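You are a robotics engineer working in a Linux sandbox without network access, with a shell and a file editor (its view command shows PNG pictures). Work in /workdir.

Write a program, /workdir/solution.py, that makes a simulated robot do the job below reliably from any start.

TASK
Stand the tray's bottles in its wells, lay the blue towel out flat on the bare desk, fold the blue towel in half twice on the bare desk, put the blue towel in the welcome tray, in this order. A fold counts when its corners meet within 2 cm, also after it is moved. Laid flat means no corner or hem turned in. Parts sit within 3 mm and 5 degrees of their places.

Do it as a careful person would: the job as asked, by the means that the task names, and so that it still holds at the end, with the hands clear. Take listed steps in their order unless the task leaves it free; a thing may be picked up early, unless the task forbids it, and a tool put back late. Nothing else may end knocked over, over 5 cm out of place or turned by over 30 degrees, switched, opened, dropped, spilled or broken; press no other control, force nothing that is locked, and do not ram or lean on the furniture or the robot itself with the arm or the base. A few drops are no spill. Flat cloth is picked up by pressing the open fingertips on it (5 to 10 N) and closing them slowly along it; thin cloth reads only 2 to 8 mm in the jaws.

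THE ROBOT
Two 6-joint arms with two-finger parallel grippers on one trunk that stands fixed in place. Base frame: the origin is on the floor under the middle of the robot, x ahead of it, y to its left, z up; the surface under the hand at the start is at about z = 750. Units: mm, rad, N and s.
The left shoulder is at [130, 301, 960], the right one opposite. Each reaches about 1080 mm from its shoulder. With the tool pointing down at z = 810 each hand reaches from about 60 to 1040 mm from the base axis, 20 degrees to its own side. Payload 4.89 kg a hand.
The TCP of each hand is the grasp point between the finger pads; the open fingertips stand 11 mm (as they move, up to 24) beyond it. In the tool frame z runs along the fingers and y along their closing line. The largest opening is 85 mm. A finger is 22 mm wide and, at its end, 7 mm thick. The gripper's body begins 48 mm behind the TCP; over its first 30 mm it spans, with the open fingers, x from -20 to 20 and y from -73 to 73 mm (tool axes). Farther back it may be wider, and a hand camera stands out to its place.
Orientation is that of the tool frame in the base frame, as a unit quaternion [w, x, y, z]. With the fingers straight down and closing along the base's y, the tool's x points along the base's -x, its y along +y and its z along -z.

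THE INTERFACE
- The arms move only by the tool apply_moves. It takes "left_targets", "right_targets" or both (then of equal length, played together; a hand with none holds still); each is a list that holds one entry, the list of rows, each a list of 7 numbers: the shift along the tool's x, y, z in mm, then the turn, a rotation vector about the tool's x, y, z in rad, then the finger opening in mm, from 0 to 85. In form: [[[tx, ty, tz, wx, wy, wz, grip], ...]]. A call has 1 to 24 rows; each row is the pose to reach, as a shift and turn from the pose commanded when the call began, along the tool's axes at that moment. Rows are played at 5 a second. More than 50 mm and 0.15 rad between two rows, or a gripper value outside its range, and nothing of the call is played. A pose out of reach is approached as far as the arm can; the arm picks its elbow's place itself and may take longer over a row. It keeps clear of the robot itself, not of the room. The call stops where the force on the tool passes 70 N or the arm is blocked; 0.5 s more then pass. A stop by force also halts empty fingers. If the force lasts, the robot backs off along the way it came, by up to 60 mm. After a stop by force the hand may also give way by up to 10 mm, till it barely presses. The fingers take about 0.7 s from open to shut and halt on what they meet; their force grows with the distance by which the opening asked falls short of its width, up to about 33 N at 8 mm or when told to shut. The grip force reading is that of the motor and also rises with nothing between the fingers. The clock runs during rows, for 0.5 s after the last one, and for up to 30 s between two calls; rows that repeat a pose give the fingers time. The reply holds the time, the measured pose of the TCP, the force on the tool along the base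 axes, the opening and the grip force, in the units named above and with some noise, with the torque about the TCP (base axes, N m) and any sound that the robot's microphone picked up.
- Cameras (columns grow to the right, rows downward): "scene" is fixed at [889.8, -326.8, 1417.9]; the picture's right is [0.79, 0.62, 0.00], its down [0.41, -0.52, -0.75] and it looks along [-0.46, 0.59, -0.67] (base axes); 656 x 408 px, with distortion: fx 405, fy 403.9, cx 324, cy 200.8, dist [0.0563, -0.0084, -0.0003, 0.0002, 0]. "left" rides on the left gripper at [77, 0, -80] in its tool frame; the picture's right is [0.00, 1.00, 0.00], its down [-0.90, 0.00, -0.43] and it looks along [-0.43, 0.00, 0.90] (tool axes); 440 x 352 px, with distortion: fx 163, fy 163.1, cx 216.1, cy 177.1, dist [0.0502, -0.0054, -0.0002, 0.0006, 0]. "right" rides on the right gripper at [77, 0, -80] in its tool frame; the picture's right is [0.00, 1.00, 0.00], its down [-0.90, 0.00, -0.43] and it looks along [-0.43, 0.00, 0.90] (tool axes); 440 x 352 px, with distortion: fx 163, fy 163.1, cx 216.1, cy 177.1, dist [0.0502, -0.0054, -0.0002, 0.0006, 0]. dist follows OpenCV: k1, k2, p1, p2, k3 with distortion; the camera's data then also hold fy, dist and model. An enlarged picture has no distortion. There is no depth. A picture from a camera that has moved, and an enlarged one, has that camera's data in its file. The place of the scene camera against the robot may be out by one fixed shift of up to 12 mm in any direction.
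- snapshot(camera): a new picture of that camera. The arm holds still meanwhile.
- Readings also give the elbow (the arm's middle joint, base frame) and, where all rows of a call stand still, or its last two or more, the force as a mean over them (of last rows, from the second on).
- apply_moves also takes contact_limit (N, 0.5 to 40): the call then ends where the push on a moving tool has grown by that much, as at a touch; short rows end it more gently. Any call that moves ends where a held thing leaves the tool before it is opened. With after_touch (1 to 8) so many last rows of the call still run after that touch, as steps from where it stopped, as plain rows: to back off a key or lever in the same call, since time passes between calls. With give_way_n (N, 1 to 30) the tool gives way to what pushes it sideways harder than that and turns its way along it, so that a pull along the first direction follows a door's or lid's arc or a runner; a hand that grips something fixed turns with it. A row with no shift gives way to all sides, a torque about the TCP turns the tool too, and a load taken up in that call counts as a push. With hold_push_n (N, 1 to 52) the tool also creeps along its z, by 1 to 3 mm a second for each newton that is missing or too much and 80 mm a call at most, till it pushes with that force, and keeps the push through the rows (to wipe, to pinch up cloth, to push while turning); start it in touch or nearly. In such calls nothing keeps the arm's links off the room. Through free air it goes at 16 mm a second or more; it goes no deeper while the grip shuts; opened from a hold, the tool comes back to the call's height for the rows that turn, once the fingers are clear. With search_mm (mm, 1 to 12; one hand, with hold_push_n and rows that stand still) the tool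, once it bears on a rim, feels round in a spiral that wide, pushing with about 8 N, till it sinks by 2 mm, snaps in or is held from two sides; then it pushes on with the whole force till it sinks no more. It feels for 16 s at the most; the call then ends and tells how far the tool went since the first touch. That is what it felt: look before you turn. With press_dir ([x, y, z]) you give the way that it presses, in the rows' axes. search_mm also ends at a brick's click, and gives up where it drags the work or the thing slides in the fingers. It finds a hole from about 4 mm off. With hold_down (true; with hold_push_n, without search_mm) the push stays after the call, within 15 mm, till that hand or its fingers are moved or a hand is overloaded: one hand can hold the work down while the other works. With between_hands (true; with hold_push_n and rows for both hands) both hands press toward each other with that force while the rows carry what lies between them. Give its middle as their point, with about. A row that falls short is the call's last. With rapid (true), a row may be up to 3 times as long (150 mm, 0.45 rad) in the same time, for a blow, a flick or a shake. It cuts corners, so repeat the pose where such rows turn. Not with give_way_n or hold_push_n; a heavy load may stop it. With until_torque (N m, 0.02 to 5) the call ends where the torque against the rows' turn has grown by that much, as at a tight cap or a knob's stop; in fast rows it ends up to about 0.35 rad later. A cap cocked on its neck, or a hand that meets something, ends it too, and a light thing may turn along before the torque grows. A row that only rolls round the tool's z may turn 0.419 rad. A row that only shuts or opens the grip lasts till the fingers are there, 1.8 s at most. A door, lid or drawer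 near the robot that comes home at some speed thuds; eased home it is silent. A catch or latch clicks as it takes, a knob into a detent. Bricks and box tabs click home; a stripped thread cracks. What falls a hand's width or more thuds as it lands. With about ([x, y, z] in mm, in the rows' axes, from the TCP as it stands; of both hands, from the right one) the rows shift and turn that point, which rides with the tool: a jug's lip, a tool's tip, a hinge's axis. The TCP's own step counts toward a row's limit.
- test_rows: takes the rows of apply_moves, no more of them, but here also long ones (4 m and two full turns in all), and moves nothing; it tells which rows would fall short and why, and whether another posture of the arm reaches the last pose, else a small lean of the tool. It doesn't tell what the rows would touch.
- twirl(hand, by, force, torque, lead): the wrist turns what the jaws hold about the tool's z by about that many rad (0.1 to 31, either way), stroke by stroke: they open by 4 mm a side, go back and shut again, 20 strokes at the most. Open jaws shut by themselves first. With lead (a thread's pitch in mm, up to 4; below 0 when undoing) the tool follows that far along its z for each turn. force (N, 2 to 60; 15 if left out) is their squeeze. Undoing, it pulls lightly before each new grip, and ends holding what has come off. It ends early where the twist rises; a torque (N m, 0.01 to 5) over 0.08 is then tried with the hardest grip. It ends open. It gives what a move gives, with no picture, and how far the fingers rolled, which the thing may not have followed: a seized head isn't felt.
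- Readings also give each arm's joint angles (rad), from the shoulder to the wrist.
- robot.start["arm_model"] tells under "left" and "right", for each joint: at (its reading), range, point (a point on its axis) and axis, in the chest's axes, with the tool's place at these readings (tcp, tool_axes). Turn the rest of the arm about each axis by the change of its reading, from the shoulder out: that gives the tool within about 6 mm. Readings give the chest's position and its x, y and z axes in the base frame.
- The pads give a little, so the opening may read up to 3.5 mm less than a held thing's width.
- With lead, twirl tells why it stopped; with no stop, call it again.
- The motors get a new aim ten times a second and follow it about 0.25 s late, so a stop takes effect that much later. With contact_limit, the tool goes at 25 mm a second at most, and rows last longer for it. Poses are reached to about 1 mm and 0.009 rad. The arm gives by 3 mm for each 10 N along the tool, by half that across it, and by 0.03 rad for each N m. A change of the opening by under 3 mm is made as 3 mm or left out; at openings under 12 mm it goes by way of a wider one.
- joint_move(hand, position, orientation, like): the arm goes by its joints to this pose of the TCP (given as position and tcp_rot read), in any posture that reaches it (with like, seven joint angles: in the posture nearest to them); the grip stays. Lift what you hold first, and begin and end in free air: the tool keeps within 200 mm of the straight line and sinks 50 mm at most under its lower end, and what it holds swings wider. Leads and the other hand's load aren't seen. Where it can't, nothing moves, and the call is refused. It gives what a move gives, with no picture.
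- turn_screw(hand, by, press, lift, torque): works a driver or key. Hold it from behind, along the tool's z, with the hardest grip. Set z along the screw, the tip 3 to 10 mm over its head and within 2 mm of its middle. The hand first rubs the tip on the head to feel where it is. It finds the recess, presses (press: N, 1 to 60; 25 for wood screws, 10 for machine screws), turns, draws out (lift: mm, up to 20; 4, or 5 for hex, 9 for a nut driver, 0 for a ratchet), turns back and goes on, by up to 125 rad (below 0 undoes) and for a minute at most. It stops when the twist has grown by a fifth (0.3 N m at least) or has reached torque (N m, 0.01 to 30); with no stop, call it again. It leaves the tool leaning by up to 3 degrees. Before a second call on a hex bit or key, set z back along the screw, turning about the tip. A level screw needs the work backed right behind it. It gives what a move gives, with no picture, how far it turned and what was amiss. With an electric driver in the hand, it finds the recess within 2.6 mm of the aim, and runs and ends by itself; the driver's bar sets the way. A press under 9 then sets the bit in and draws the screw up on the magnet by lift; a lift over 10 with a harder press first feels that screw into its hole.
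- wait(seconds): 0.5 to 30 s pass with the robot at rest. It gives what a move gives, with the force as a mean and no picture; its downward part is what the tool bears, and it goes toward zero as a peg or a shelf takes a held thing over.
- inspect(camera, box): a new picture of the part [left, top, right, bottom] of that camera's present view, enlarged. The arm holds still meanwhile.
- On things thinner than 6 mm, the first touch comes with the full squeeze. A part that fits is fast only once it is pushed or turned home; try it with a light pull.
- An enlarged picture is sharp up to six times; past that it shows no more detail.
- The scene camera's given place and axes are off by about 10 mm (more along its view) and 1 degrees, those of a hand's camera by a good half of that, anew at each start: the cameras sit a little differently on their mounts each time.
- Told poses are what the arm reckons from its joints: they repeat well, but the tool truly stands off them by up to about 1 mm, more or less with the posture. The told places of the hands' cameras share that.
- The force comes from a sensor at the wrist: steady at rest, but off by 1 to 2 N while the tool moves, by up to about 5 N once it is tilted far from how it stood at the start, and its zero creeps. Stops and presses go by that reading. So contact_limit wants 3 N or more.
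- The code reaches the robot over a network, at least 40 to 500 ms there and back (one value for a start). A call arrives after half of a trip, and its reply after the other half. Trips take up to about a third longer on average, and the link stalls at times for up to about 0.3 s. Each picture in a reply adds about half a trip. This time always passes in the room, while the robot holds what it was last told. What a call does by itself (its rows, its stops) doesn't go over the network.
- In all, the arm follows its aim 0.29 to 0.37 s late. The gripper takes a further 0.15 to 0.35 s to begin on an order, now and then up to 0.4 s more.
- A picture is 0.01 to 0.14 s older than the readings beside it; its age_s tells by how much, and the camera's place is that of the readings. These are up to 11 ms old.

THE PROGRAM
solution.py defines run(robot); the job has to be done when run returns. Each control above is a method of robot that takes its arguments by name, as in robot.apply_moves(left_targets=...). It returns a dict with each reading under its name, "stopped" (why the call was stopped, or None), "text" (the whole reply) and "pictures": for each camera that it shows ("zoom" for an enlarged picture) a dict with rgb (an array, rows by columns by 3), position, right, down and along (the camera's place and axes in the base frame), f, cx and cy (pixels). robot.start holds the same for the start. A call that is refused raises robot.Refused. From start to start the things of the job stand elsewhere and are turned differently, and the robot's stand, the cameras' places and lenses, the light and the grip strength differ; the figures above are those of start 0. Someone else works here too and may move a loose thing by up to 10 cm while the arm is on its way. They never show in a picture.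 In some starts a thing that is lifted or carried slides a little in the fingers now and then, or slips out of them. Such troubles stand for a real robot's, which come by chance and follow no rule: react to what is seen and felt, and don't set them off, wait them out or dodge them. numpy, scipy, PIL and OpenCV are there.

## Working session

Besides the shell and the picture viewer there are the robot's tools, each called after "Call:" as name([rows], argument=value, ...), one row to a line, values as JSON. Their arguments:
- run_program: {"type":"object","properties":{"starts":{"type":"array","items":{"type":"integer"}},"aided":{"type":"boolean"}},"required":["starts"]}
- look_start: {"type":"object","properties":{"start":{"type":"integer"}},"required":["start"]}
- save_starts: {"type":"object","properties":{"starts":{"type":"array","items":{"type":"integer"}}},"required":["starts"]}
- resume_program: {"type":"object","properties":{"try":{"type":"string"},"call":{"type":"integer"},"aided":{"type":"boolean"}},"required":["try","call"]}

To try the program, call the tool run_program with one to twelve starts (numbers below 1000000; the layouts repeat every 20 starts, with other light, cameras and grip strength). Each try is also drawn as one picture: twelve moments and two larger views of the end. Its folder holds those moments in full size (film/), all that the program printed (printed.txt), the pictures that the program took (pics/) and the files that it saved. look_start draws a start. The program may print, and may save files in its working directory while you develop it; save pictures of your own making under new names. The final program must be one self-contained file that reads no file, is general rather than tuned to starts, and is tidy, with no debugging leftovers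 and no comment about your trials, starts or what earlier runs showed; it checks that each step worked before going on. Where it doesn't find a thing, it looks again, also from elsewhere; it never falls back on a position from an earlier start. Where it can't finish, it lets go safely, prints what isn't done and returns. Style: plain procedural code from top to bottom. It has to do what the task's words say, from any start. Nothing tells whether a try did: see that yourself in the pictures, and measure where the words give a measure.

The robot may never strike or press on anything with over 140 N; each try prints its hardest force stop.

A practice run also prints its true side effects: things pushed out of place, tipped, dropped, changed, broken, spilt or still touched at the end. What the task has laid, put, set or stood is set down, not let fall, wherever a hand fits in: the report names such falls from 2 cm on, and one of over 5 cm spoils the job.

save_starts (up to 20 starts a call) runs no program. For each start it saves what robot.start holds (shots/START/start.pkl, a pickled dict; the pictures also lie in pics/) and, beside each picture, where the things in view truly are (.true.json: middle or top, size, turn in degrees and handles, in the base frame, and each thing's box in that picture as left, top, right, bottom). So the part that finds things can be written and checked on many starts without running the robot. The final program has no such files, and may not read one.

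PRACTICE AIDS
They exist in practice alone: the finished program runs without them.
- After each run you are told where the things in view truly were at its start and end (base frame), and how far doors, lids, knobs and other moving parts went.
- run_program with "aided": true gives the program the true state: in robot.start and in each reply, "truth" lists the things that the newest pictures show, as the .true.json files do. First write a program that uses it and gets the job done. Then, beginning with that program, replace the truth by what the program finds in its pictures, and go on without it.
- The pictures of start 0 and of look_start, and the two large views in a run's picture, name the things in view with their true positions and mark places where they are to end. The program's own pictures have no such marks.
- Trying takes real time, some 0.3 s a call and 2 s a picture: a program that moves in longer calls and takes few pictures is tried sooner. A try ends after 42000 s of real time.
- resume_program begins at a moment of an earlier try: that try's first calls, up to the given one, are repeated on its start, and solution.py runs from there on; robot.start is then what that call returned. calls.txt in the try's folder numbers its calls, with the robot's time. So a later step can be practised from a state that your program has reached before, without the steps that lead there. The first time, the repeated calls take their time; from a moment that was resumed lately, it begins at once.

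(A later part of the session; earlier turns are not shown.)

```bash
cd /workdir && cat src/g_fold.py && cat dev/folds.py dev/r_all.py dev/r_k.py dev/r_common.py dev/hooks.py dev/x.sh dev/mk.sh
```

```text
# ---------------------------------------------------------------- folding, and into the tray

def midline_poses(outline):
    """Poses that pinch the flat towel at the middles of its short sides, or None."""
    corners = as_rectangle(outline)[0]
    a, b = (corners[0] + corners[3]) / 2, (corners[1] + corners[2]) / 2
    along = unit(b - a)
    return pair_poses(a + 18 * along + [CREEP, 0], b - 18 * along + [CREEP, 0], 36) if abs(along[1]) > 0.9 else None


def fold_frame(outline, way):
    """The middle of the folded towel, its long axis that points about this way, and its length."""
    corners = as_rectangle(outline)[0]
    along = unit(corners[1] + corners[2] - corners[0] - corners[3])
    axes = np.c_[along, across(along)] * np.sign(along @ way)
    local = (outline - corners.mean(0)) @ axes
    ends, sides = local[np.abs(local[:, 1]) < 30, 0], local[np.abs(local[:, 0]) < 30, 1]
    return corners.mean(0) + axes @ [ends.max() + ends.min(), sides.max() + sides.min()] / 2, axes[:, 0], np.ptp(ends)


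def first_fold(poses):
    """Lifts the towel by its midline, so that its halves hang together, and lays them down to one side."""
    pinch(poses, 36)
    span = norm(fingertips("left")[:2] - fingertips("right")[:2])
    lift(HANDS, DESK + 170)
    end = on_desk(75, 45)
    lay_down({"right": end, "left": end + [0, span]}, toward(np.pi), 133)
    let_go(HANDS, 36, toward(np.pi))
    outline = survey(on_desk(140, 225), DESK + 7)
    fold_report("FOLD1", outline, toward(np.pi / 2))  # dev
    return outline


def trail(tip, way, end, axis):
    """The (point, way) steps that draw a folded towel from tip to end, so that it swings in behind and lies along the axis."""
    steps, drag = [], tip - 120 * way
    while (end - tip) @ axis > 8 and len(steps) < 70:
        aim = end - max((end - drag) @ axis - 220, 0) * axis
        tip = tip + 16 * toward(heading(way) + np.clip(3 * wrap(heading(aim - drag) - heading(way)), -1.3, 1.3))
        way = unit(tip - drag)
        drag = tip - 120 * way
        steps.append((tip, way))
    return steps


def slanted(h, tip, way, lean):
    """The pose with the shut fingertips at this point and the hand leaning ahead along the way, its jaws closing along it."""
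    R = down(heading(way) + SIDE[h] * np.pi / 2, lean, heading(-way))
    return tip - tip_length(0) * R[:, 2], R


def draw(h, steps, lean):
    """Draws the held fold through (point, way) steps, the hand leaning ahead this much, or as far as there is room."""
    leans = [next((less for less in np.arange(lean, -0.7, -0.05) if fits(h, *slanted(h, *step, less))), None) for step in steps]
    if None in leans:
        raise Trouble("there is no room for the hand on the towel's way")
    leans = [min(other + 0.08 * abs(i - j) for j, other in enumerate(leans)) for i in range(len(leans))]
    log("leans", np.round(leans[::3], 2).tolist())  # dev
    travel({h: [(*slanted(h, *step, lean), None) for step, lean in zip(steps, leans)]}, speed=120)
    check_held([h])


def sweep_shut(p, R, width, side):
    """Rows that shut the left hand's jaws while the finger on this side stays where it is."""
    openings = np.r_[width, np.linspace(width, 0, 13), 0, 0]
    return [(p + side * (width - max(opening, 7)) / 2 * R[:, 1], R, opening) for opening in openings]


def second_fold(outline):
    """Pinches both layers at the right end, and lays that end on the left one; gives the corner where the hems meet, and the way."""
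    first, last = far_corners(outline)
    way = unit(last - first)
    start, end = first + 56 * way + 58 * across(way), last - 60 * way + 54 * across(way)
    R = down(heading(way) - np.pi / 2, 0.12, heading(way))
    p = at(start, DESK + 10) - tip_length(62) * R[:, 2] - 31 * R[:, 1]
    hover({"left": (p, R)}, 62)
    move("left", p + 15 * UP)
    touch_down("left", p[2] - 10)
    play({"left": sweep_shut(hand["left"]["p"], R, 62, 1)}, hold_push_n=7, press_dir=(-R[2]).tolist())
    log("pinch", hands())  # dev
    lean = next((lean for lean in (0.3, 0.2, 0.1) if fits("left", *slanted("left", at(end + 10 * way, DESK + 27), -way, -lean))), 0)
    arc = [slanted("left", at(start + part * (end - start), DESK + z), -way, -lean * part) + (None,)
           for part, z in ((0.08, 50), (0.25, 105), (0.5, 140), (0.8, 84), (1, 27))]
    travel({"left": arc}, speed=100, rest=1)
    log("hold", hands())  # dev
    move("left", grip=40, rest=3)
    move("left", *slanted("left", at(end + 65 * way, DESK + 27), -way, 0.25 - lean), speed=60)
    outline = survey(end - 40 * way, DESK + 12)  # dev
    fold_report("FOLD2", outline, -way)  # dev
    return last, way


def draw_top_layer(corner, way, lag):
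    """Draws the top layer up to the corner: it runs round the outside of the fold, and so lags behind the others."""
    R = down(heading(way) - np.pi / 2)
    p = at(corner - (lag + 10) * way + 40 * across(way), DESK + 17.5 + tip_length(40))
    travel({"left": [rise("left", 860), (p + 70 * UP, R, 40), (p + 20 * UP, None, None)]})
    move("left", p, speed=40)
    play({"left": [(p + (tip_length(opening) - tip_length(40)) * UP, R, opening) for p, R, opening in sweep_shut(p, R, 40, -1)]})
    log("top layer", hands(), D["last"]["left_force"])  # dev
    p = hand["left"]["p"]
    travel({"left": [(p + at(shift * way, z), None, None) for shift, z in ((0, 25), (lag, 25), (lag, 4))]}, speed=60)
    move("left", grip=40, rest=3)
    move("left", hand["left"]["p"] + at(20 * way, 15), speed=80)


def pat(point):
    """Presses the loose layers down."""
    travel({"left": [rise("left", 840), (at(point, 840), down(), 0), (at(point, 820), None, None)]})
    touch_down("left", DESK + 20, 12)


def look_at_corner(corner, way, z, yaw):
    """A picture from outside a corner of the folded towel, in which each layer's hem shows as a grey strip."""
    return look_at("left", at(corner - 15 * way - [15, 0], z), 190, 55, yaw, -0.28)


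def take_by_fold(h, fold, way):
    """Slides one finger of the slanted hand under the last fold, and grips it."""
    for lean in (0.87, 0.77, 0.67):
        R = slanted(h, np.zeros(3), way, lean)[1]
        lower_tip = tip_length(44) * R[:, 2] - 29 * R[:, 1] * np.sign(R[2, 1])
        start = at(fold + 24 * way, DESK + 1.5) - lower_tip
        if fits(h, start + 75 * UP, R) and fits(h, start + 8 * UP, R):
            break
    else:
        raise Trouble("the folded towel lies out of reach")
    hover({h: (start, R)}, 44)
    move(h, start + 15 * UP)
    touch_down(h, start[2] - 6)
    move(h, hand[h]["p"] + 2 * UP)
    move(h, hand[h]["p"] - at(30 * way, 0), speed=40)
    move(h, grip=0, rest=2)
    log("fold gripped", hands(), towel_truth())  # dev
    check_held([h])


def put_in_tray(outline, way):
    """Draws the towel by its fold over the tray's rim; it stays flat, so its layers keep their places."""
    inward = -world["tray"]["axis"]
    middle, way, length = fold_frame(outline, way)
    h = "left"
    take_by_fold(h, middle + length / 2 * way, way)
    end = compartment() + 72 * inward
    steps = trail(fingertips(h)[:2], way, end, inward)[:-1] + [(end, inward)]
    draw(h, [(at(tip, DESK + np.interp((end - tip) @ inward, [0, 30, 290, 330], [41, 55, 55, 28])), way) for tip, way in steps], 0.87)
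    move(h, grip=28, rest=3)
    move(h, hand[h]["p"] - 60 * hand[h]["R"][:, 2], speed=80)
    travel({h: [rise(h, 950)]})
    outline = survey(compartment(), TRAY_FLOOR + 12)
    fold_report("TRAY", outline, inward)  # dev
    log("in tray", ((as_rectangle(outline)[0] - compartment()) @ tray_axes()).round().tolist())  # dev
    return outline, -inward


def turn_tray(goal, axis):
    """Takes the tray by a long side's rim and swings it round, clear of the white box, to this middle and axis."""
    tray = world["tray"]
    side = across(tray["axis"]) * (1 if (world["outline"].mean(0) - tray["middle"]) @ across(tray["axis"]) < 0 else -1)
    handle = at(15 * tray["axis"] + (TRAY_HALF[1] - 4) * side, TRAY_FLOOR + 4 + tip_length(0))
    angle = wrap(heading(-axis)) - wrap(heading(-tray["axis"]))
    R = down(heading(-tray["axis"]))
    pivot = np.array([world["front"] + BOX_DEPTH - norm(TRAY_HALF) - 8, goal[1]])
    p = at(tray["middle"], 0) + handle
    make_way("right")
    travel({"right": [rise("right", 900), (at(p, 900), R, 22), (p + 35 * UP, None, None)]}, rest=1)
    if touch_down("right", p[2]):
        raise Trouble("a finger met something beside the tray's rim")
    move("right", grip=0, rest=2)
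    log("rim", hands())  # dev
    swing = [(pivot, part * angle) for part in np.linspace(0, 1, 33)] + [(goal, angle)]
    log("fits", [int(reaches("right", at(middle, 0) + turned(turn * UP) @ handle, turned(turn * UP) @ R)) for middle, turn in swing])  # dev
    travel({"right": [(at(middle, 0) + turned(turn * UP) @ handle, turned(turn * UP) @ R, None) for middle, turn in swing]}, speed=60)
    log("turned", hands(), D["last"]["right_force"], D["last"]["right_wrist_torque"])  # dev
    move("right", grip=20, rest=3)
    travel({"right": [rise("right", 900)]}, speed=100)
    note_tray(goal - WELLS_FROM_MIDDLE * axis + np.outer([-1, 0, 1], WELL_PITCH * across(axis)), axis)
    look_at_tray()
    log("tray off", (world["tray"]["middle"] - goal).round(), np.degrees(wrap(heading(world["tray"]["axis"]) - heading(axis))).round())  # dev

def cview(tag, corner, way, z, yaw):
    look_at_corner(corner, way, z, yaw)
    log("CV", tag, D["n"] - 1, *np.round(corner, 1), *np.round(way, 4), z)

def folds(poses):
    outline = first_fold(poses)
    first, last = far_corners(outline)
    way = unit(last - first)
    cview("f1r", first, -way, DESK + 8, 2.2)
    cview("f1l", last, way, DESK + 8, -2.0)
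    corner, way = second_fold(outline)
    cview("f2", corner, way, DESK + 20, -2.0)
    draw_top_layer(corner, way, 21)
    pat(corner - 15 * way + 22 * across(way))
    cview("fix", corner, way, DESK + 20, -2.0)
    outline = survey(corner - 100 * way + 75 * across(way), DESK + 12)
    fold_report("PATTED", outline, -way)
    deliver(outline, -way)

def deliver(outline, way):
    home = world["tray"]
    if home["axis"][1] < 0:
        turn_tray(home["middle"], toward(np.pi / 2))
        park("right")
    outline, way = put_in_tray(outline, way)
    cview("tray", outline[np.argmax(outline @ (way - across(way)))], way, DESK + 26, -2.0)
    if home["axis"][1] < 0:
        turn_tray(home["middle"], home["axis"])
        log("end", towel_truth())

def run(robot):
    world["robot"] = robot
    read(robot.start)
    for h in HANDS:
        hand[h]["grip"] = 85
    try:
        park("left")
        find_tray(calibrate())
        park("right")
        find_desk()
        park("left")
        stand_bottles()
        log("=== flat", D["n"] - 1)
        poses = lay_out_flat()
        log("=== fold1", D["n"] - 1)
        folds(poses)
        print("ok")
    except Trouble as trouble:
        print("trouble", trouble)
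        log("trouble", trouble, hands())
    log("end")

def report(tag, way):
    outline = survey(world["outline"].mean(0), TRAY_FLOOR + 12)
    fold_report(tag, outline, -way)
    log(towel_truth())

def run(robot):
    setup(robot, P["pkl"])
    way = fold_frame(world["outline"], toward(np.pi / 2))[1]
    for n in range(P.get("n", 3)):
        c = true_corners(); c = c[np.argsort(c[:, 2])]
        lag = (c[:2, :2].mean(0) - c[3, :2]) @ way
        if P["mode"] == "stroke":
            R = down(heading(way) - np.pi)
            p = at(c[3, :2] - 25 * way + 62 * across(way), 800)
            travel({"left": [rise("left", 900), (p + 100 * UP, R, 85), (p + 10 * UP, None, None)]}, rest=1)
            touch_down("left", 765, 3)
            log("touch", hands(), D["last"]["left_force"])
            move("left", hand["left"]["p"] + P.get("dz", 2) * UP, rest=2)
            log("raised", hands(), D["last"]["left_force"])
            move("left", hand["left"]["p"] + at(min(lag + 3, 25) * way, 0), speed=40, rest=2)
            log("stroked", hands(), D["last"]["left_force"])
            scene_at("s", at(compartment(), 780), 50)
        report("FIX", way)

def setup(robot, pkl):
    world["robot"] = robot
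    read(robot.start)
    pic, tr, hd, w = pickle.load(open(pkl, "rb"))
    world.update(w)
    for h in HANDS:
        hand[h]["grip"] = 85 if hand[h]["opening"] > 20 else 0
        hand[h]["fix"] = hd[h]["fix"]

def true_corners():
    return np.array(truth("blue towel")[0]["own_corners"])

def scene(tag, box=(300, 60, 600, 300)):
    pic = read(world["robot"].inspect(camera="scene", box=list(box)))["pictures"]["zoom"]
    dev_keep("s", pic); log(tag, hands(), towel_truth())

def stack_report(tag, way):
    """corners along way / across it, relative to their mean"""
    c = true_corners(); d = c - c.mean(0)
    xy = norm(c[:, None, :2] - c[:, :2]).max()
    log(tag, "along", (d[:, :2] @ way).round().astype(int).tolist(), "across", (d[:, :2] @ across(way)).round().astype(int).tolist(),
        "z", (c[:, 2] - 750).astype(int).tolist(), f"XY {xy:.0f} 3D {norm(c[:, None] - c).max():.0f}")

def strip_frame(outline):
    corners = as_rectangle(outline)[0]
    a, b = (corners[0] + corners[3]) / 2, (corners[1] + corners[2]) / 2
    along = unit(b - a) * np.sign((b - a)[1])
    waist = outline[np.abs((outline - (a + b) / 2) @ along) < 30] @ across(along)
    middle = (a + b) / 2
    middle = middle + across(along) * ((waist.max() + waist.min()) / 2 - middle @ across(along))
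    return middle, along

def auto_setup(robot, pkls):
    p = np.array(robot.start["left_position"]); q = np.array(robot.start["right_position"])
    def d(f):
        hd = pickle.load(open(f, "rb"))[2]
        return norm(hd["left"]["p"] - p) + norm(hd["right"]["p"] - q)
    f = min(pkls, key=d)
    setup(robot, f)
    log("state", f, round(d(f), 1))
    return f

def low_view(target, head, h="left", dist=230, lean=0.75, half=80):
    """camera looks at target along heading `head`, from low down"""
    for lean in np.arange(lean, 0, -0.1):
        R = down(wrap(head + 0.0), lean, head)
        view = unit([-0.43, 0, 0.9])
        p = target - R @ (CAMERA + dist * view)
        if fits(h, p, R) and p[2] > 815:
            travel({h: [rise(h, 900), (at(p, max(p[2], 900)), R, 85), (p, None, None)]}, rest=1)
            picture(h, [216 - half, 177 - 0.6 * half, 216 + half, 177 + 0.6 * half])
            travel({h: [rise(h, 920)]})
            return
    log("no low view", head)

STRIPS = ["/workdir/runs/035_start11/143_l.pkl", "/workdir/runs/035_start6/176_l.pkl", "/workdir/runs/035_start18/304_l.pkl", "/workdir/runs/035_start11/126_l.pkl", "/workdir/runs/035_start6/159_l.pkl"]

def scene_at(tag, target, half=45):
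    pic = D.setdefault("scenepic", None) or read(world["robot"].snapshot(camera="scene"))["pictures"]["scene"]
    D["scenepic"] = pic
    u, v = project(pic, target)
    u, v = np.clip(u, half * 1.25, 655 - half * 1.25), np.clip(v, half, 407 - half)
    scene(tag, [float(u - half * 1.25), float(v - half), float(u + half * 1.25), float(v + half)])



import pickle, time
D = {"n": 0, "log": open("log.txt", "w"), "t": 0}

def log(*a):
    D["log"].write(f"{D['t']:.0f} " + " ".join(str(x) for x in a) + "\n"); D["log"].flush()

def rel(P):
    P = np.array(P, float)
    P[..., 0] -= world.get("front", 0); P[..., 1] -= world.get("tray_end", 0)
    return str(P.round().astype(int).tolist()).replace(" ", "")

def dev_read(reply):
    D["n"] += 1
    D["t"] = reply.get("t", D["t"])
    if reply.get("truth"):
        D["truth"] = reply["truth"]
    if reply.get("stopped") and "changed by as much" not in reply["stopped"]:
        log("STOP", reply["stopped"][:150], hands())
    D["last"] = reply

def hands():
    return " ".join(f"{h[0]}{rel(hand[h]['p'])}o={hand[h]['opening']}" for h in HANDS)

def dev_keep(h, pic):
    pickle.dump((pic, D.get("truth"), {h: dict(hand[h]) for h in HANDS}, {k: v for k, v in world.items() if k != "robot"}), open(f"{D['n'] - 1:03d}_{h[0]}.pkl", "wb"))

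def truth(name):
    return [t for t in D.get("truth", []) if t["name"] == name]

def towel_truth():
    t = truth("blue towel")
    if not t: return ""
    c = np.array(t[0]['own_corners'])
    d = norm(c[:, None] - c)
    extra = f" SPREAD {d.max():.0f}" if d.max() < 80 else f" PAIRS {np.sort(d, 1)[:, 1].max():.0f}" if np.sort(d, 1)[:, 1].max() < 50 else ""
    return f"open {t[0]['lies_open']} top {t[0]['top_z']:.0f} {rel(c)}{extra}"

def tray_truth(wells, bottles):
    T = [t for t in truth("welcome tray") if "centre" in t]
    out = ""
    if T:
        a = np.radians(T[0]["yaw"]); c = np.array(T[0]["centre"][:2]) + 132 * toward(a)
        out += f"wellerr {(wells.mean(0) - c).round(1)}"
        W = [c + k * 63 * across(toward(a)) for k in (-1, 0, 1)]
        for t in truth("mouthwash bottle"):
            p = np.array(t["centre"][:2])
            e = min([b - p for b in bottles], key=norm).round() if bottles else None
            out += f" | z{t['centre'][2]:.0f} t{t['tilt']} w{min(norm(w - p) for w in W):.0f}"
    return out

def held_truth():
    T = truth("mouthwash bottle")
    if not T: return ""
    b = min(T, key=lambda t: norm(np.array(t["centre"][:2]) - hand["right"]["p"][:2]))
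    return f"held {(np.array(b['centre']) - hand['right']['p']).round()} tilt {b['tilt']}"

def fold_report(tag, outline, way):
    middle, along, length = fold_frame(outline, way)
    local = (outline - middle) @ np.c_[along, across(along)]
    widths = [round(np.ptp(local[np.abs(local[:, 0] - s * (length / 2 - 25)) < 10, 1])) for s in (-1, 0, 1)]
    extra = ""
    if truth("blue towel"):
        c = np.array(truth("blue towel")[0]["own_corners"]); c = c[np.argsort(c[:, 2])]
        l = (c[:, :2] - middle) @ np.c_[along, across(along)]
        if tag == "FOLD1":
            ends = [l[l[:, 0] * s > 0] for s in (-1, 1)]
            extra = "top-bottom " + " ".join(str((e[-1] - e[0]).round().astype(int).tolist()) for e in ends if len(e))
        else:
            d = l - l.mean(0)
            extra = f"along {d[:, 0].round().astype(int).tolist()} across {d[:, 1].round().astype(int).tolist()} XY {norm(l[:, None] - l).max():.0f} 3D {norm(c[:, None] - c).max():.0f}"
        extra += f" z {(c[:, 2] - 750).astype(int).tolist()}"
    log(tag, f"call {D['n'] - 1} len {length:.0f} widths {widths} sides {as_rectangle(outline)[1].round().astype(int).tolist()} area {area(outline) / TOWEL_LONG / TOWEL_SHORT:.3f}", extra)
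#!/bin/bash
# dev/x.sh runner state "params"
cd /workdir
case $2 in
 11) PK=/workdir/runs/019_start11/140_l.pkl;;
 6) PK=/workdir/runs/019_start6/213_l.pkl;;
 *) PK=/workdir/$2;;
esac
echo -e "\nP = dict(pkl='$PK', $3)" > /tmp/p.py
dev/mk.sh src/*.py dev/hooks.py dev/r_common.py dev/folds.py /tmp/p.py dev/$1.py
#!/bin/bash
cd /workdir; cat "$@" > solution.py; python3 -m py_compile solution.py && echo built
```

```bash
cd /workdir && cat src/c_tray.py src/d_bottles.py
```

```text
# ---------------------------------------------------------------- the tray and the desk

def overview(h, xy):
    travel({h: [rise(h, 900), (at(xy, 1120), down(0, 0.15), 85)]}, rest=1)
    return picture(h, [65, 5, 375, 253])


def standing_bottles(pic):
    return [on_level(pic, cap, TRAY_FLOOR + BOTTLE_HEIGHT - CAP_DEPTH) for cap in caps(pic)]


def wells_in(pic):
    """The row of wells, whether they are empty or hold a bottle."""
    return row_of_three(empty_wells(pic) + standing_bottles(pic))


def search_wells():
    for xy in ((590, 30), (590, 240), (590, -170), (500, 130), (680, 130), (500, -80), (680, -80)):
        pic = overview("right", xy)
        wells = wells_in(pic)
        if wells is not None:
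            return wells
    raise Trouble("the tray's wells were not found")


def calibrate():
    """Finds how each hand camera sits on its mount, from pictures of the wells taken from several sides."""
    for _ in range(3):
        wells, views = search_wells(), []
        for h in ("right", "left"):
            for yaw, lean, distance in ((0, 0.26, 350), (-1.3, 0.26, 250), (0, 0.45, 260), (0, 0, 240), (1.3, 0.26, 250)):
                try:
                    pic = look_at(h, at(wells[1], TRAY_RIM), distance, 90, yaw, lean)
                except Trouble:
                    continue
                row = row_of_three(empty_wells(pic))
                if row is not None:
                    views.append((h, pic, project(pic, at(row, WELL_MOUTH))))
            park(h)

        def misfit(v):
            fixes = {"left": v[:6], "right": v[6:12]}
            gaps = [2 * (on_level(corrected(pic, fixes[h]), pixels, WELL_MOUTH + v[12]).ravel() - v[13:]) for h, pic, pixels in views]
            return np.concatenate(gaps + [v[:12] / 4, 2 * v[12:13]])

        if all(sum(view[0] == h for view in views) >= 3 for h in HANDS):
            fit = least_squares(misfit, np.r_[np.zeros(13), wells.ravel()], loss="soft_l1")
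            log("calibrate", len(views), str(fit.x[:13].round(1).tolist()), np.abs(fit.fun[:-13]).max().round(1))  # dev
            if np.abs(fit.fun[:-13]).max() < 6:
                hand["left"]["fix"], hand["right"]["fix"] = fit.x[:6], fit.x[6:12]
                return fit.x[13:].reshape(3, 2)
    raise Trouble("the pictures of the wells do not agree")


def note_tray(wells, axis):
    """Notes where the tray stands; axis points roughly from its wells to its middle."""
    square = across(unit(wells[2] - wells[0]))
    axis = square * np.sign(square @ axis)
    middle = wells.mean(0) + WELLS_FROM_MIDDLE * axis
    reach = np.abs(np.c_[axis, across(axis)]) @ TRAY_HALF
    world["tray"] = {"wells": wells, "axis": axis, "middle": middle, "low": middle - reach, "high": middle + reach}
    world["tray_end"] = max(middle[1] + reach[1], wells[:, 1].max() + 78)


def find_tray(wells):
    """Notes the tray; its compartment lies on the side of the wells where the bottles are."""
    pic = look_at("right", at(wells[1], TRAY_RIM), 380, 140)
    offsets = on_level(pic, np.argwhere(bottle_masks(pic)[0])[:, ::-1], TRAY_RIM) - wells[1]
    axis = across(unit(wells[2] - wells[0]))
    near = (np.abs(offsets @ across(axis)) < 120) & (np.abs(offsets @ axis) < 320)
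    if not near.any():
        raise Trouble("no bottles were seen in the tray")
    note_tray(wells, axis * np.median(offsets[near] @ axis))


def desk_edge(pic, axis, span, stretch):
    """The coordinate, within span along this base axis, of the clearest straight edge that runs over the stretch."""
    ours, others = np.arange(*span, 1.0), np.arange(*stretch, 5.0)
    grid = np.stack(np.meshgrid(ours, others, indexing="ij"), -1)
    grid = at(grid[..., ::-1] if axis else grid, DESK)
    red, green, blue = (np.log(sample(pic, c, grid) + 8) for c in channels(pic))
    steps = [gaussian_filter1d(layer, 3, axis=0, order=1, mode="nearest") for layer in (green - blue, (red + green) / 4)]
    strength = np.abs(np.median(np.sum(steps, axis=0) * in_view(pic, grid, 3), axis=1))
    return ours[strength.argmax()] if strength.max() > 0.012 else None


def find_desk():
    """Notes the desk's front edge and its end at the wall."""
    low, high = world["tray"]["low"], world["tray"]["high"]
    for y in (400, 300, 480):
        pic = overview("left", (low[0] + 190, high[1] + y))
        front = desk_edge(pic, 0, (low[0] - 130, low[0] + 20), (high[1] + 30, high[1] + 480))
        wall = desk_edge(pic, 1, (high[1] + 440, high[1] + 800), (low[0] + 20, low[0] + 300))
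        if front and wall:
            world.update(front=front, wall=wall)
            return
    raise Trouble("the desk's edges were not found")


# ---------------------------------------------------------------- the bottles

def look_at_tray():
    """Notes where the tray is now; gives its empty wells and the bottles that are not in a well."""
    for attempt in range(4):
        axis = world["tray"]["axis"]
        if attempt:
            note_tray(search_wells(), axis)
        pic = look_at("right", at(world["tray"]["middle"] - 15 * axis, 840), 280 + 30 * attempt, 105 + 12 * attempt)
        wells = wells_in(pic)
        if wells is not None:
            note_tray(wells, axis)
            bottles = standing_bottles(pic)
            empty = [well for well in wells if all(norm(well - bottle) > 10 for bottle in bottles)]
            loose = [bottle for bottle in bottles if norm(wells - bottle).min() > 10]
            log("tray", rel(wells[1]), "loose", rel(loose) if loose else "", "empty", len(empty), tray_truth(wells, bottles))  # dev
            if len(loose) >= len(empty) or loose and attempt > 1:
                return empty, loose
    raise Trouble("a bottle or the tray was not found")


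def lying_bottle(pic, cap):
    """The middle of the bottle with this cap and the way from its foot to its cap, if it lies on its side."""
    red, _, blue = channels(pic)
    green, level = bottle_masks(pic)[0], TRAY_FLOOR + 22
    top = on_level(pic, cap, level)
    ways = toward(np.linspace(0, 2 * np.pi, 180, endpoint=False)).T

    def share(mask, distances):
        patch = np.array(list(product(distances, np.linspace(-12, 12, 9))))
        points = top - patch[:, :1] * ways[:, None] + patch[:, 1:] * across(ways)[:, None]
        return sample(pic, mask.astype(float), at(points, level)).mean(1)

    shoulder, label = share(green, [14, 17]), share(~green & (red < 1.85 * blue), [32, 42])
    foot = share(green, [60, 65, 70]) * (shoulder > 0.4) * (label > 0.6)
    if foot.max() < 0.5:
        return None
    way = unit(ways[foot > 0.8 * foot.max()].sum(0))
    return top - 35 * way, way


def open_and_rise():
    """Opens the right hand a little and draws it back along its fingers."""
    p, R = hand["right"]["p"], hand["right"]["R"]
    move("right", grip=46, rest=3)
    travel({"right": [(p - 70 * R[:, 2], None, None)]}, speed=100)
    travel({"right": [rise("right", 900)]})


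def grip_bottle():
    """Shuts the right hand; it opens again unless it then holds something as wide as a bottle."""
    move("right", grip=0, rest=2)
    log("grip", hands())  # dev
    if abs(hand["right"]["opening"] - BOTTLE_WIDTH) > 4:
        raise Trouble("the jaws missed the bottle")


def take_standing(pic, bottle, others):
    """Grips a standing bottle, with the fingers as far from the other bottles and the towel as they can be."""
    cloth = towel_mask(pic).astype(float)

    def room(yaw):
        fingers = bottle + np.linspace(-60, 60, 13)[:, None] * across(toward(yaw))
        walls = np.abs((fingers[3:-3] - compartment()) @ tray_axes()) - COMPARTMENT_HALF
        gap = min([norm(fingers - other).min() for other in others] + [45])
        return gap - 30 * sample(pic, cloth, at(fingers[3:-3], 790)).max() - 10 * (walls.max() > -5) - 4 * abs(yaw)

    yaw = max(np.linspace(-1.4, 1.2, 14), key=room)
    travel({"right": [(at(bottle, 900), down(yaw), 52), (at(bottle, 880), None, None)]}, rest=1)
    if all(norm(seen - bottle) > 11 for seen in standing_bottles(picture("right", [150, 130, 290, 242]))):
        raise Moved("the bottle is no longer where it was")
    if touch_down("right", TRAY_FLOOR + BOTTLE_GRIP) and hand["right"]["p"][2] > TRAY_FLOOR + BOTTLE_GRIP + 6:
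        raise Trouble("a finger met something beside the bottle")
    grip_bottle()


def take_lying(middle, R):
    """Grips a lying bottle; one that lies against the tray's wall is first rolled off it."""
    tips = at(middle, TRAY_FLOOR + 2) + [0, 0, 11 * np.hypot(*R[:2, 2])] - 12 * R[:, 2] + 11 * R[2, 2] * -UP
    travel({"right": [rise("right", 900), (at(tips, 900), R, 46), (tips + 45 * UP, None, None)]})
    for _ in range(3):
        touch_down("right", tips[2] - 9)
        if hand["right"]["p"][2] < tips[2] + 6:
            break
        inward = R[:, 1] * np.sign(R[:2, 1] @ (compartment() - middle))
        move("right", hand["right"]["p"] + 3 * UP + 9 * inward, speed=25)
    move("right", hand["right"]["p"] + 2 * UP)
    grip_bottle()


def free_spots(others):
    """Places in the compartment, those with the most room first."""
    spots = [compartment() + tray_axes() @ offset for offset in product((-55, -25, 0, 25, 55), (-45, 0, 45))]
    return sorted(spots, key=lambda s: norm(s - compartment()) / 4 - min([norm(s - other) for other in others] + [110]))


def set_down_at(spot, R):
    """Lifts the held bottle over the rim, turns it and lowers it till it touches."""
    travel({"right": [(at(hand["right"]["p"], 855), None, None), (at(spot, 855), R, None)]}, speed=120)
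    touch_down("right", TRAY_FLOOR + 15)
    open_and_rise()


def stand_up(middle, way, others):
    """Takes a lying bottle aslant and stands it; where it lies awkwardly, lays it handier first."""
    slant = down(heading(way), 0.85, heading(-way))
    grip = at(middle + 6 * way, TRAY_FLOOR + 25)
    if reaches("right", grip + 120 * UP, slant) and fits("right", grip, slant, others) and abs(heading(way) + 0.5) < 1.6:
        for spot, yaw in product(free_spots(others), (0, -0.5, 0.5, -1)):
            R, p = down(yaw, np.pi / 2 - 0.85, yaw), at(spot, TRAY_FLOOR + 48)
            if fits("right", p + 4 * UP, R, others):
                take_lying(grip[:2], slant)
                return set_down_at(spot, R)
    handy = heading(world["tray"]["axis"] * -np.sign(world["tray"]["axis"][1]))
    turn = wrap(handy - heading(way))
    yaw = min((wrap(heading(way), np.pi) + k * np.pi for k in (-1, 0, 1)), key=lambda y: abs(y + turn / 2 + 0.3))
    take_lying(middle, down(np.clip(yaw, -2, 1.6)))
    set_down_at(free_spots(others)[0], down(np.clip(yaw + turn, -2, 1.6)))


def held_well(pic):
    """Whether the bottle's foot shows where it should under the jaws."""
    depths = np.arange(10, 100.0)
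    front = hand["right"]["p"] + at([BOTTLE_WIDTH / 2, 0], depths) @ hand["right"]["R"].T
    green = depths[sample(pic, bottle_masks(pic)[0].astype(float), front) > 0.5]
    log("held", green.max() if len(green) else None, held_truth())  # dev
    return len(green) > 0 and abs(green.max() + 1 - BOTTLE_GRIP) < 10 and hand["right"]["opening"] > BOTTLE_WIDTH - 2


def carry_to(well, others):
    """Brings the held bottle beside the well and looks at both; gives the well's middle, or None if either has shifted."""
    axis = world["tray"]["axis"]
    start, beside = hand["right"]["p"][:2], well + 56 * axis
    crowded = any(norm(np.linspace(start, beside, 20) - other).min() < 62 for other in others)
    z = TRAY_FLOOR + BOTTLE_GRIP + (100 if crowded else 55)
    R = down(wrap(heading(axis) - np.pi / 2, np.pi))
    travel({"right": [(at(start, z), None, None), (at(beside, z), R, None)]}, speed=120, rest=1)
    pic = picture("right", [116, 105, 316, 265])
    seen = [w for w in empty_wells(pic) if norm(w - well) < 12]
    log("well seen", [(w - well).round(1) for w in seen], hands())  # dev
    return seen[0] if held_well(pic) and seen else None


def seat_bottle(well):
    """Lowers the held bottle into the well, letting the well's mouth guide it; False if it stays outside."""
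    over, seated = TRAY_RIM + BOTTLE_GRIP + 14, TRAY_RIM + tip_length(BOTTLE_WIDTH) + 2
    for miss in ([0, 0], [3.5, 0], [-3.5, 0], [0, 3.5], [0, -3.5]):
        travel({"right": [rise("right", over), (at(well + miss, max(over, hand["right"]["p"][2])), None, None)]}, speed=80, rest=1)
        if touch_down("right", seated):
            route({"right": [(None, None, None)]}, rest=12, hold_push_n=6, give_way_n=1)
        log("seat", hands(), held_truth())  # dev
        if hand["right"]["opening"] < BOTTLE_WIDTH - 2:
            return False
        if hand["right"]["p"][2] < seated + 5:
            move("right", at(hand["right"]["p"], seated + 1))
            return True
    return False


def put_bottle_back(others):
    """Stands the held bottle in the compartment, wherever the tray is now."""
    travel({"right": [rise("right", 880)]}, speed=120)
    if hand["right"]["opening"] > 10:
        wells = wells_in(overview("left", world["tray"]["middle"] + [40, 290]))
        park("left")
        if wells is not None:
            note_tray(wells, world["tray"]["axis"])
        spot = min(free_spots(others)[:4], key=lambda s: norm(s - hand["right"]["p"][:2]))
        move("right", at(spot, 880), speed=120)
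        touch_down("right", TRAY_FLOOR + 35)


def stand_bottles():
    """Stands the bottles in the wells, the far well first, till a picture shows a cap over each well."""
    for _ in range(30):
        empty, loose = look_at_tray()
        if not empty:
            return
        loose.sort(key=lambda b: (b - empty[-1]) @ world["tray"]["axis"])
        pic = look_at("right", at(loose[0], 830), 190, 95)
        cap = min(caps(pic), key=lambda c: norm(on_level(pic, c, 830) - loose[0]), default=None)
        if cap is None:
            continue
        try:
            lying = lying_bottle(pic, cap)
            if lying:
                log("lying", rel(lying[0]), lying[1].round(2))  # dev
                stand_up(*lying, loose[1:])
                continue
            take_standing(pic, on_level(pic, cap, TRAY_FLOOR + BOTTLE_HEIGHT - CAP_DEPTH), loose[1:])
            well = carry_to(empty[-1], loose[1:])
            if well is None or not seat_bottle(well):
                put_bottle_back(loose[1:])
        except Trouble as trouble:
            log("trouble", trouble)  # dev
        open_and_rise()
    raise Trouble("not every well holds a bottle")
```

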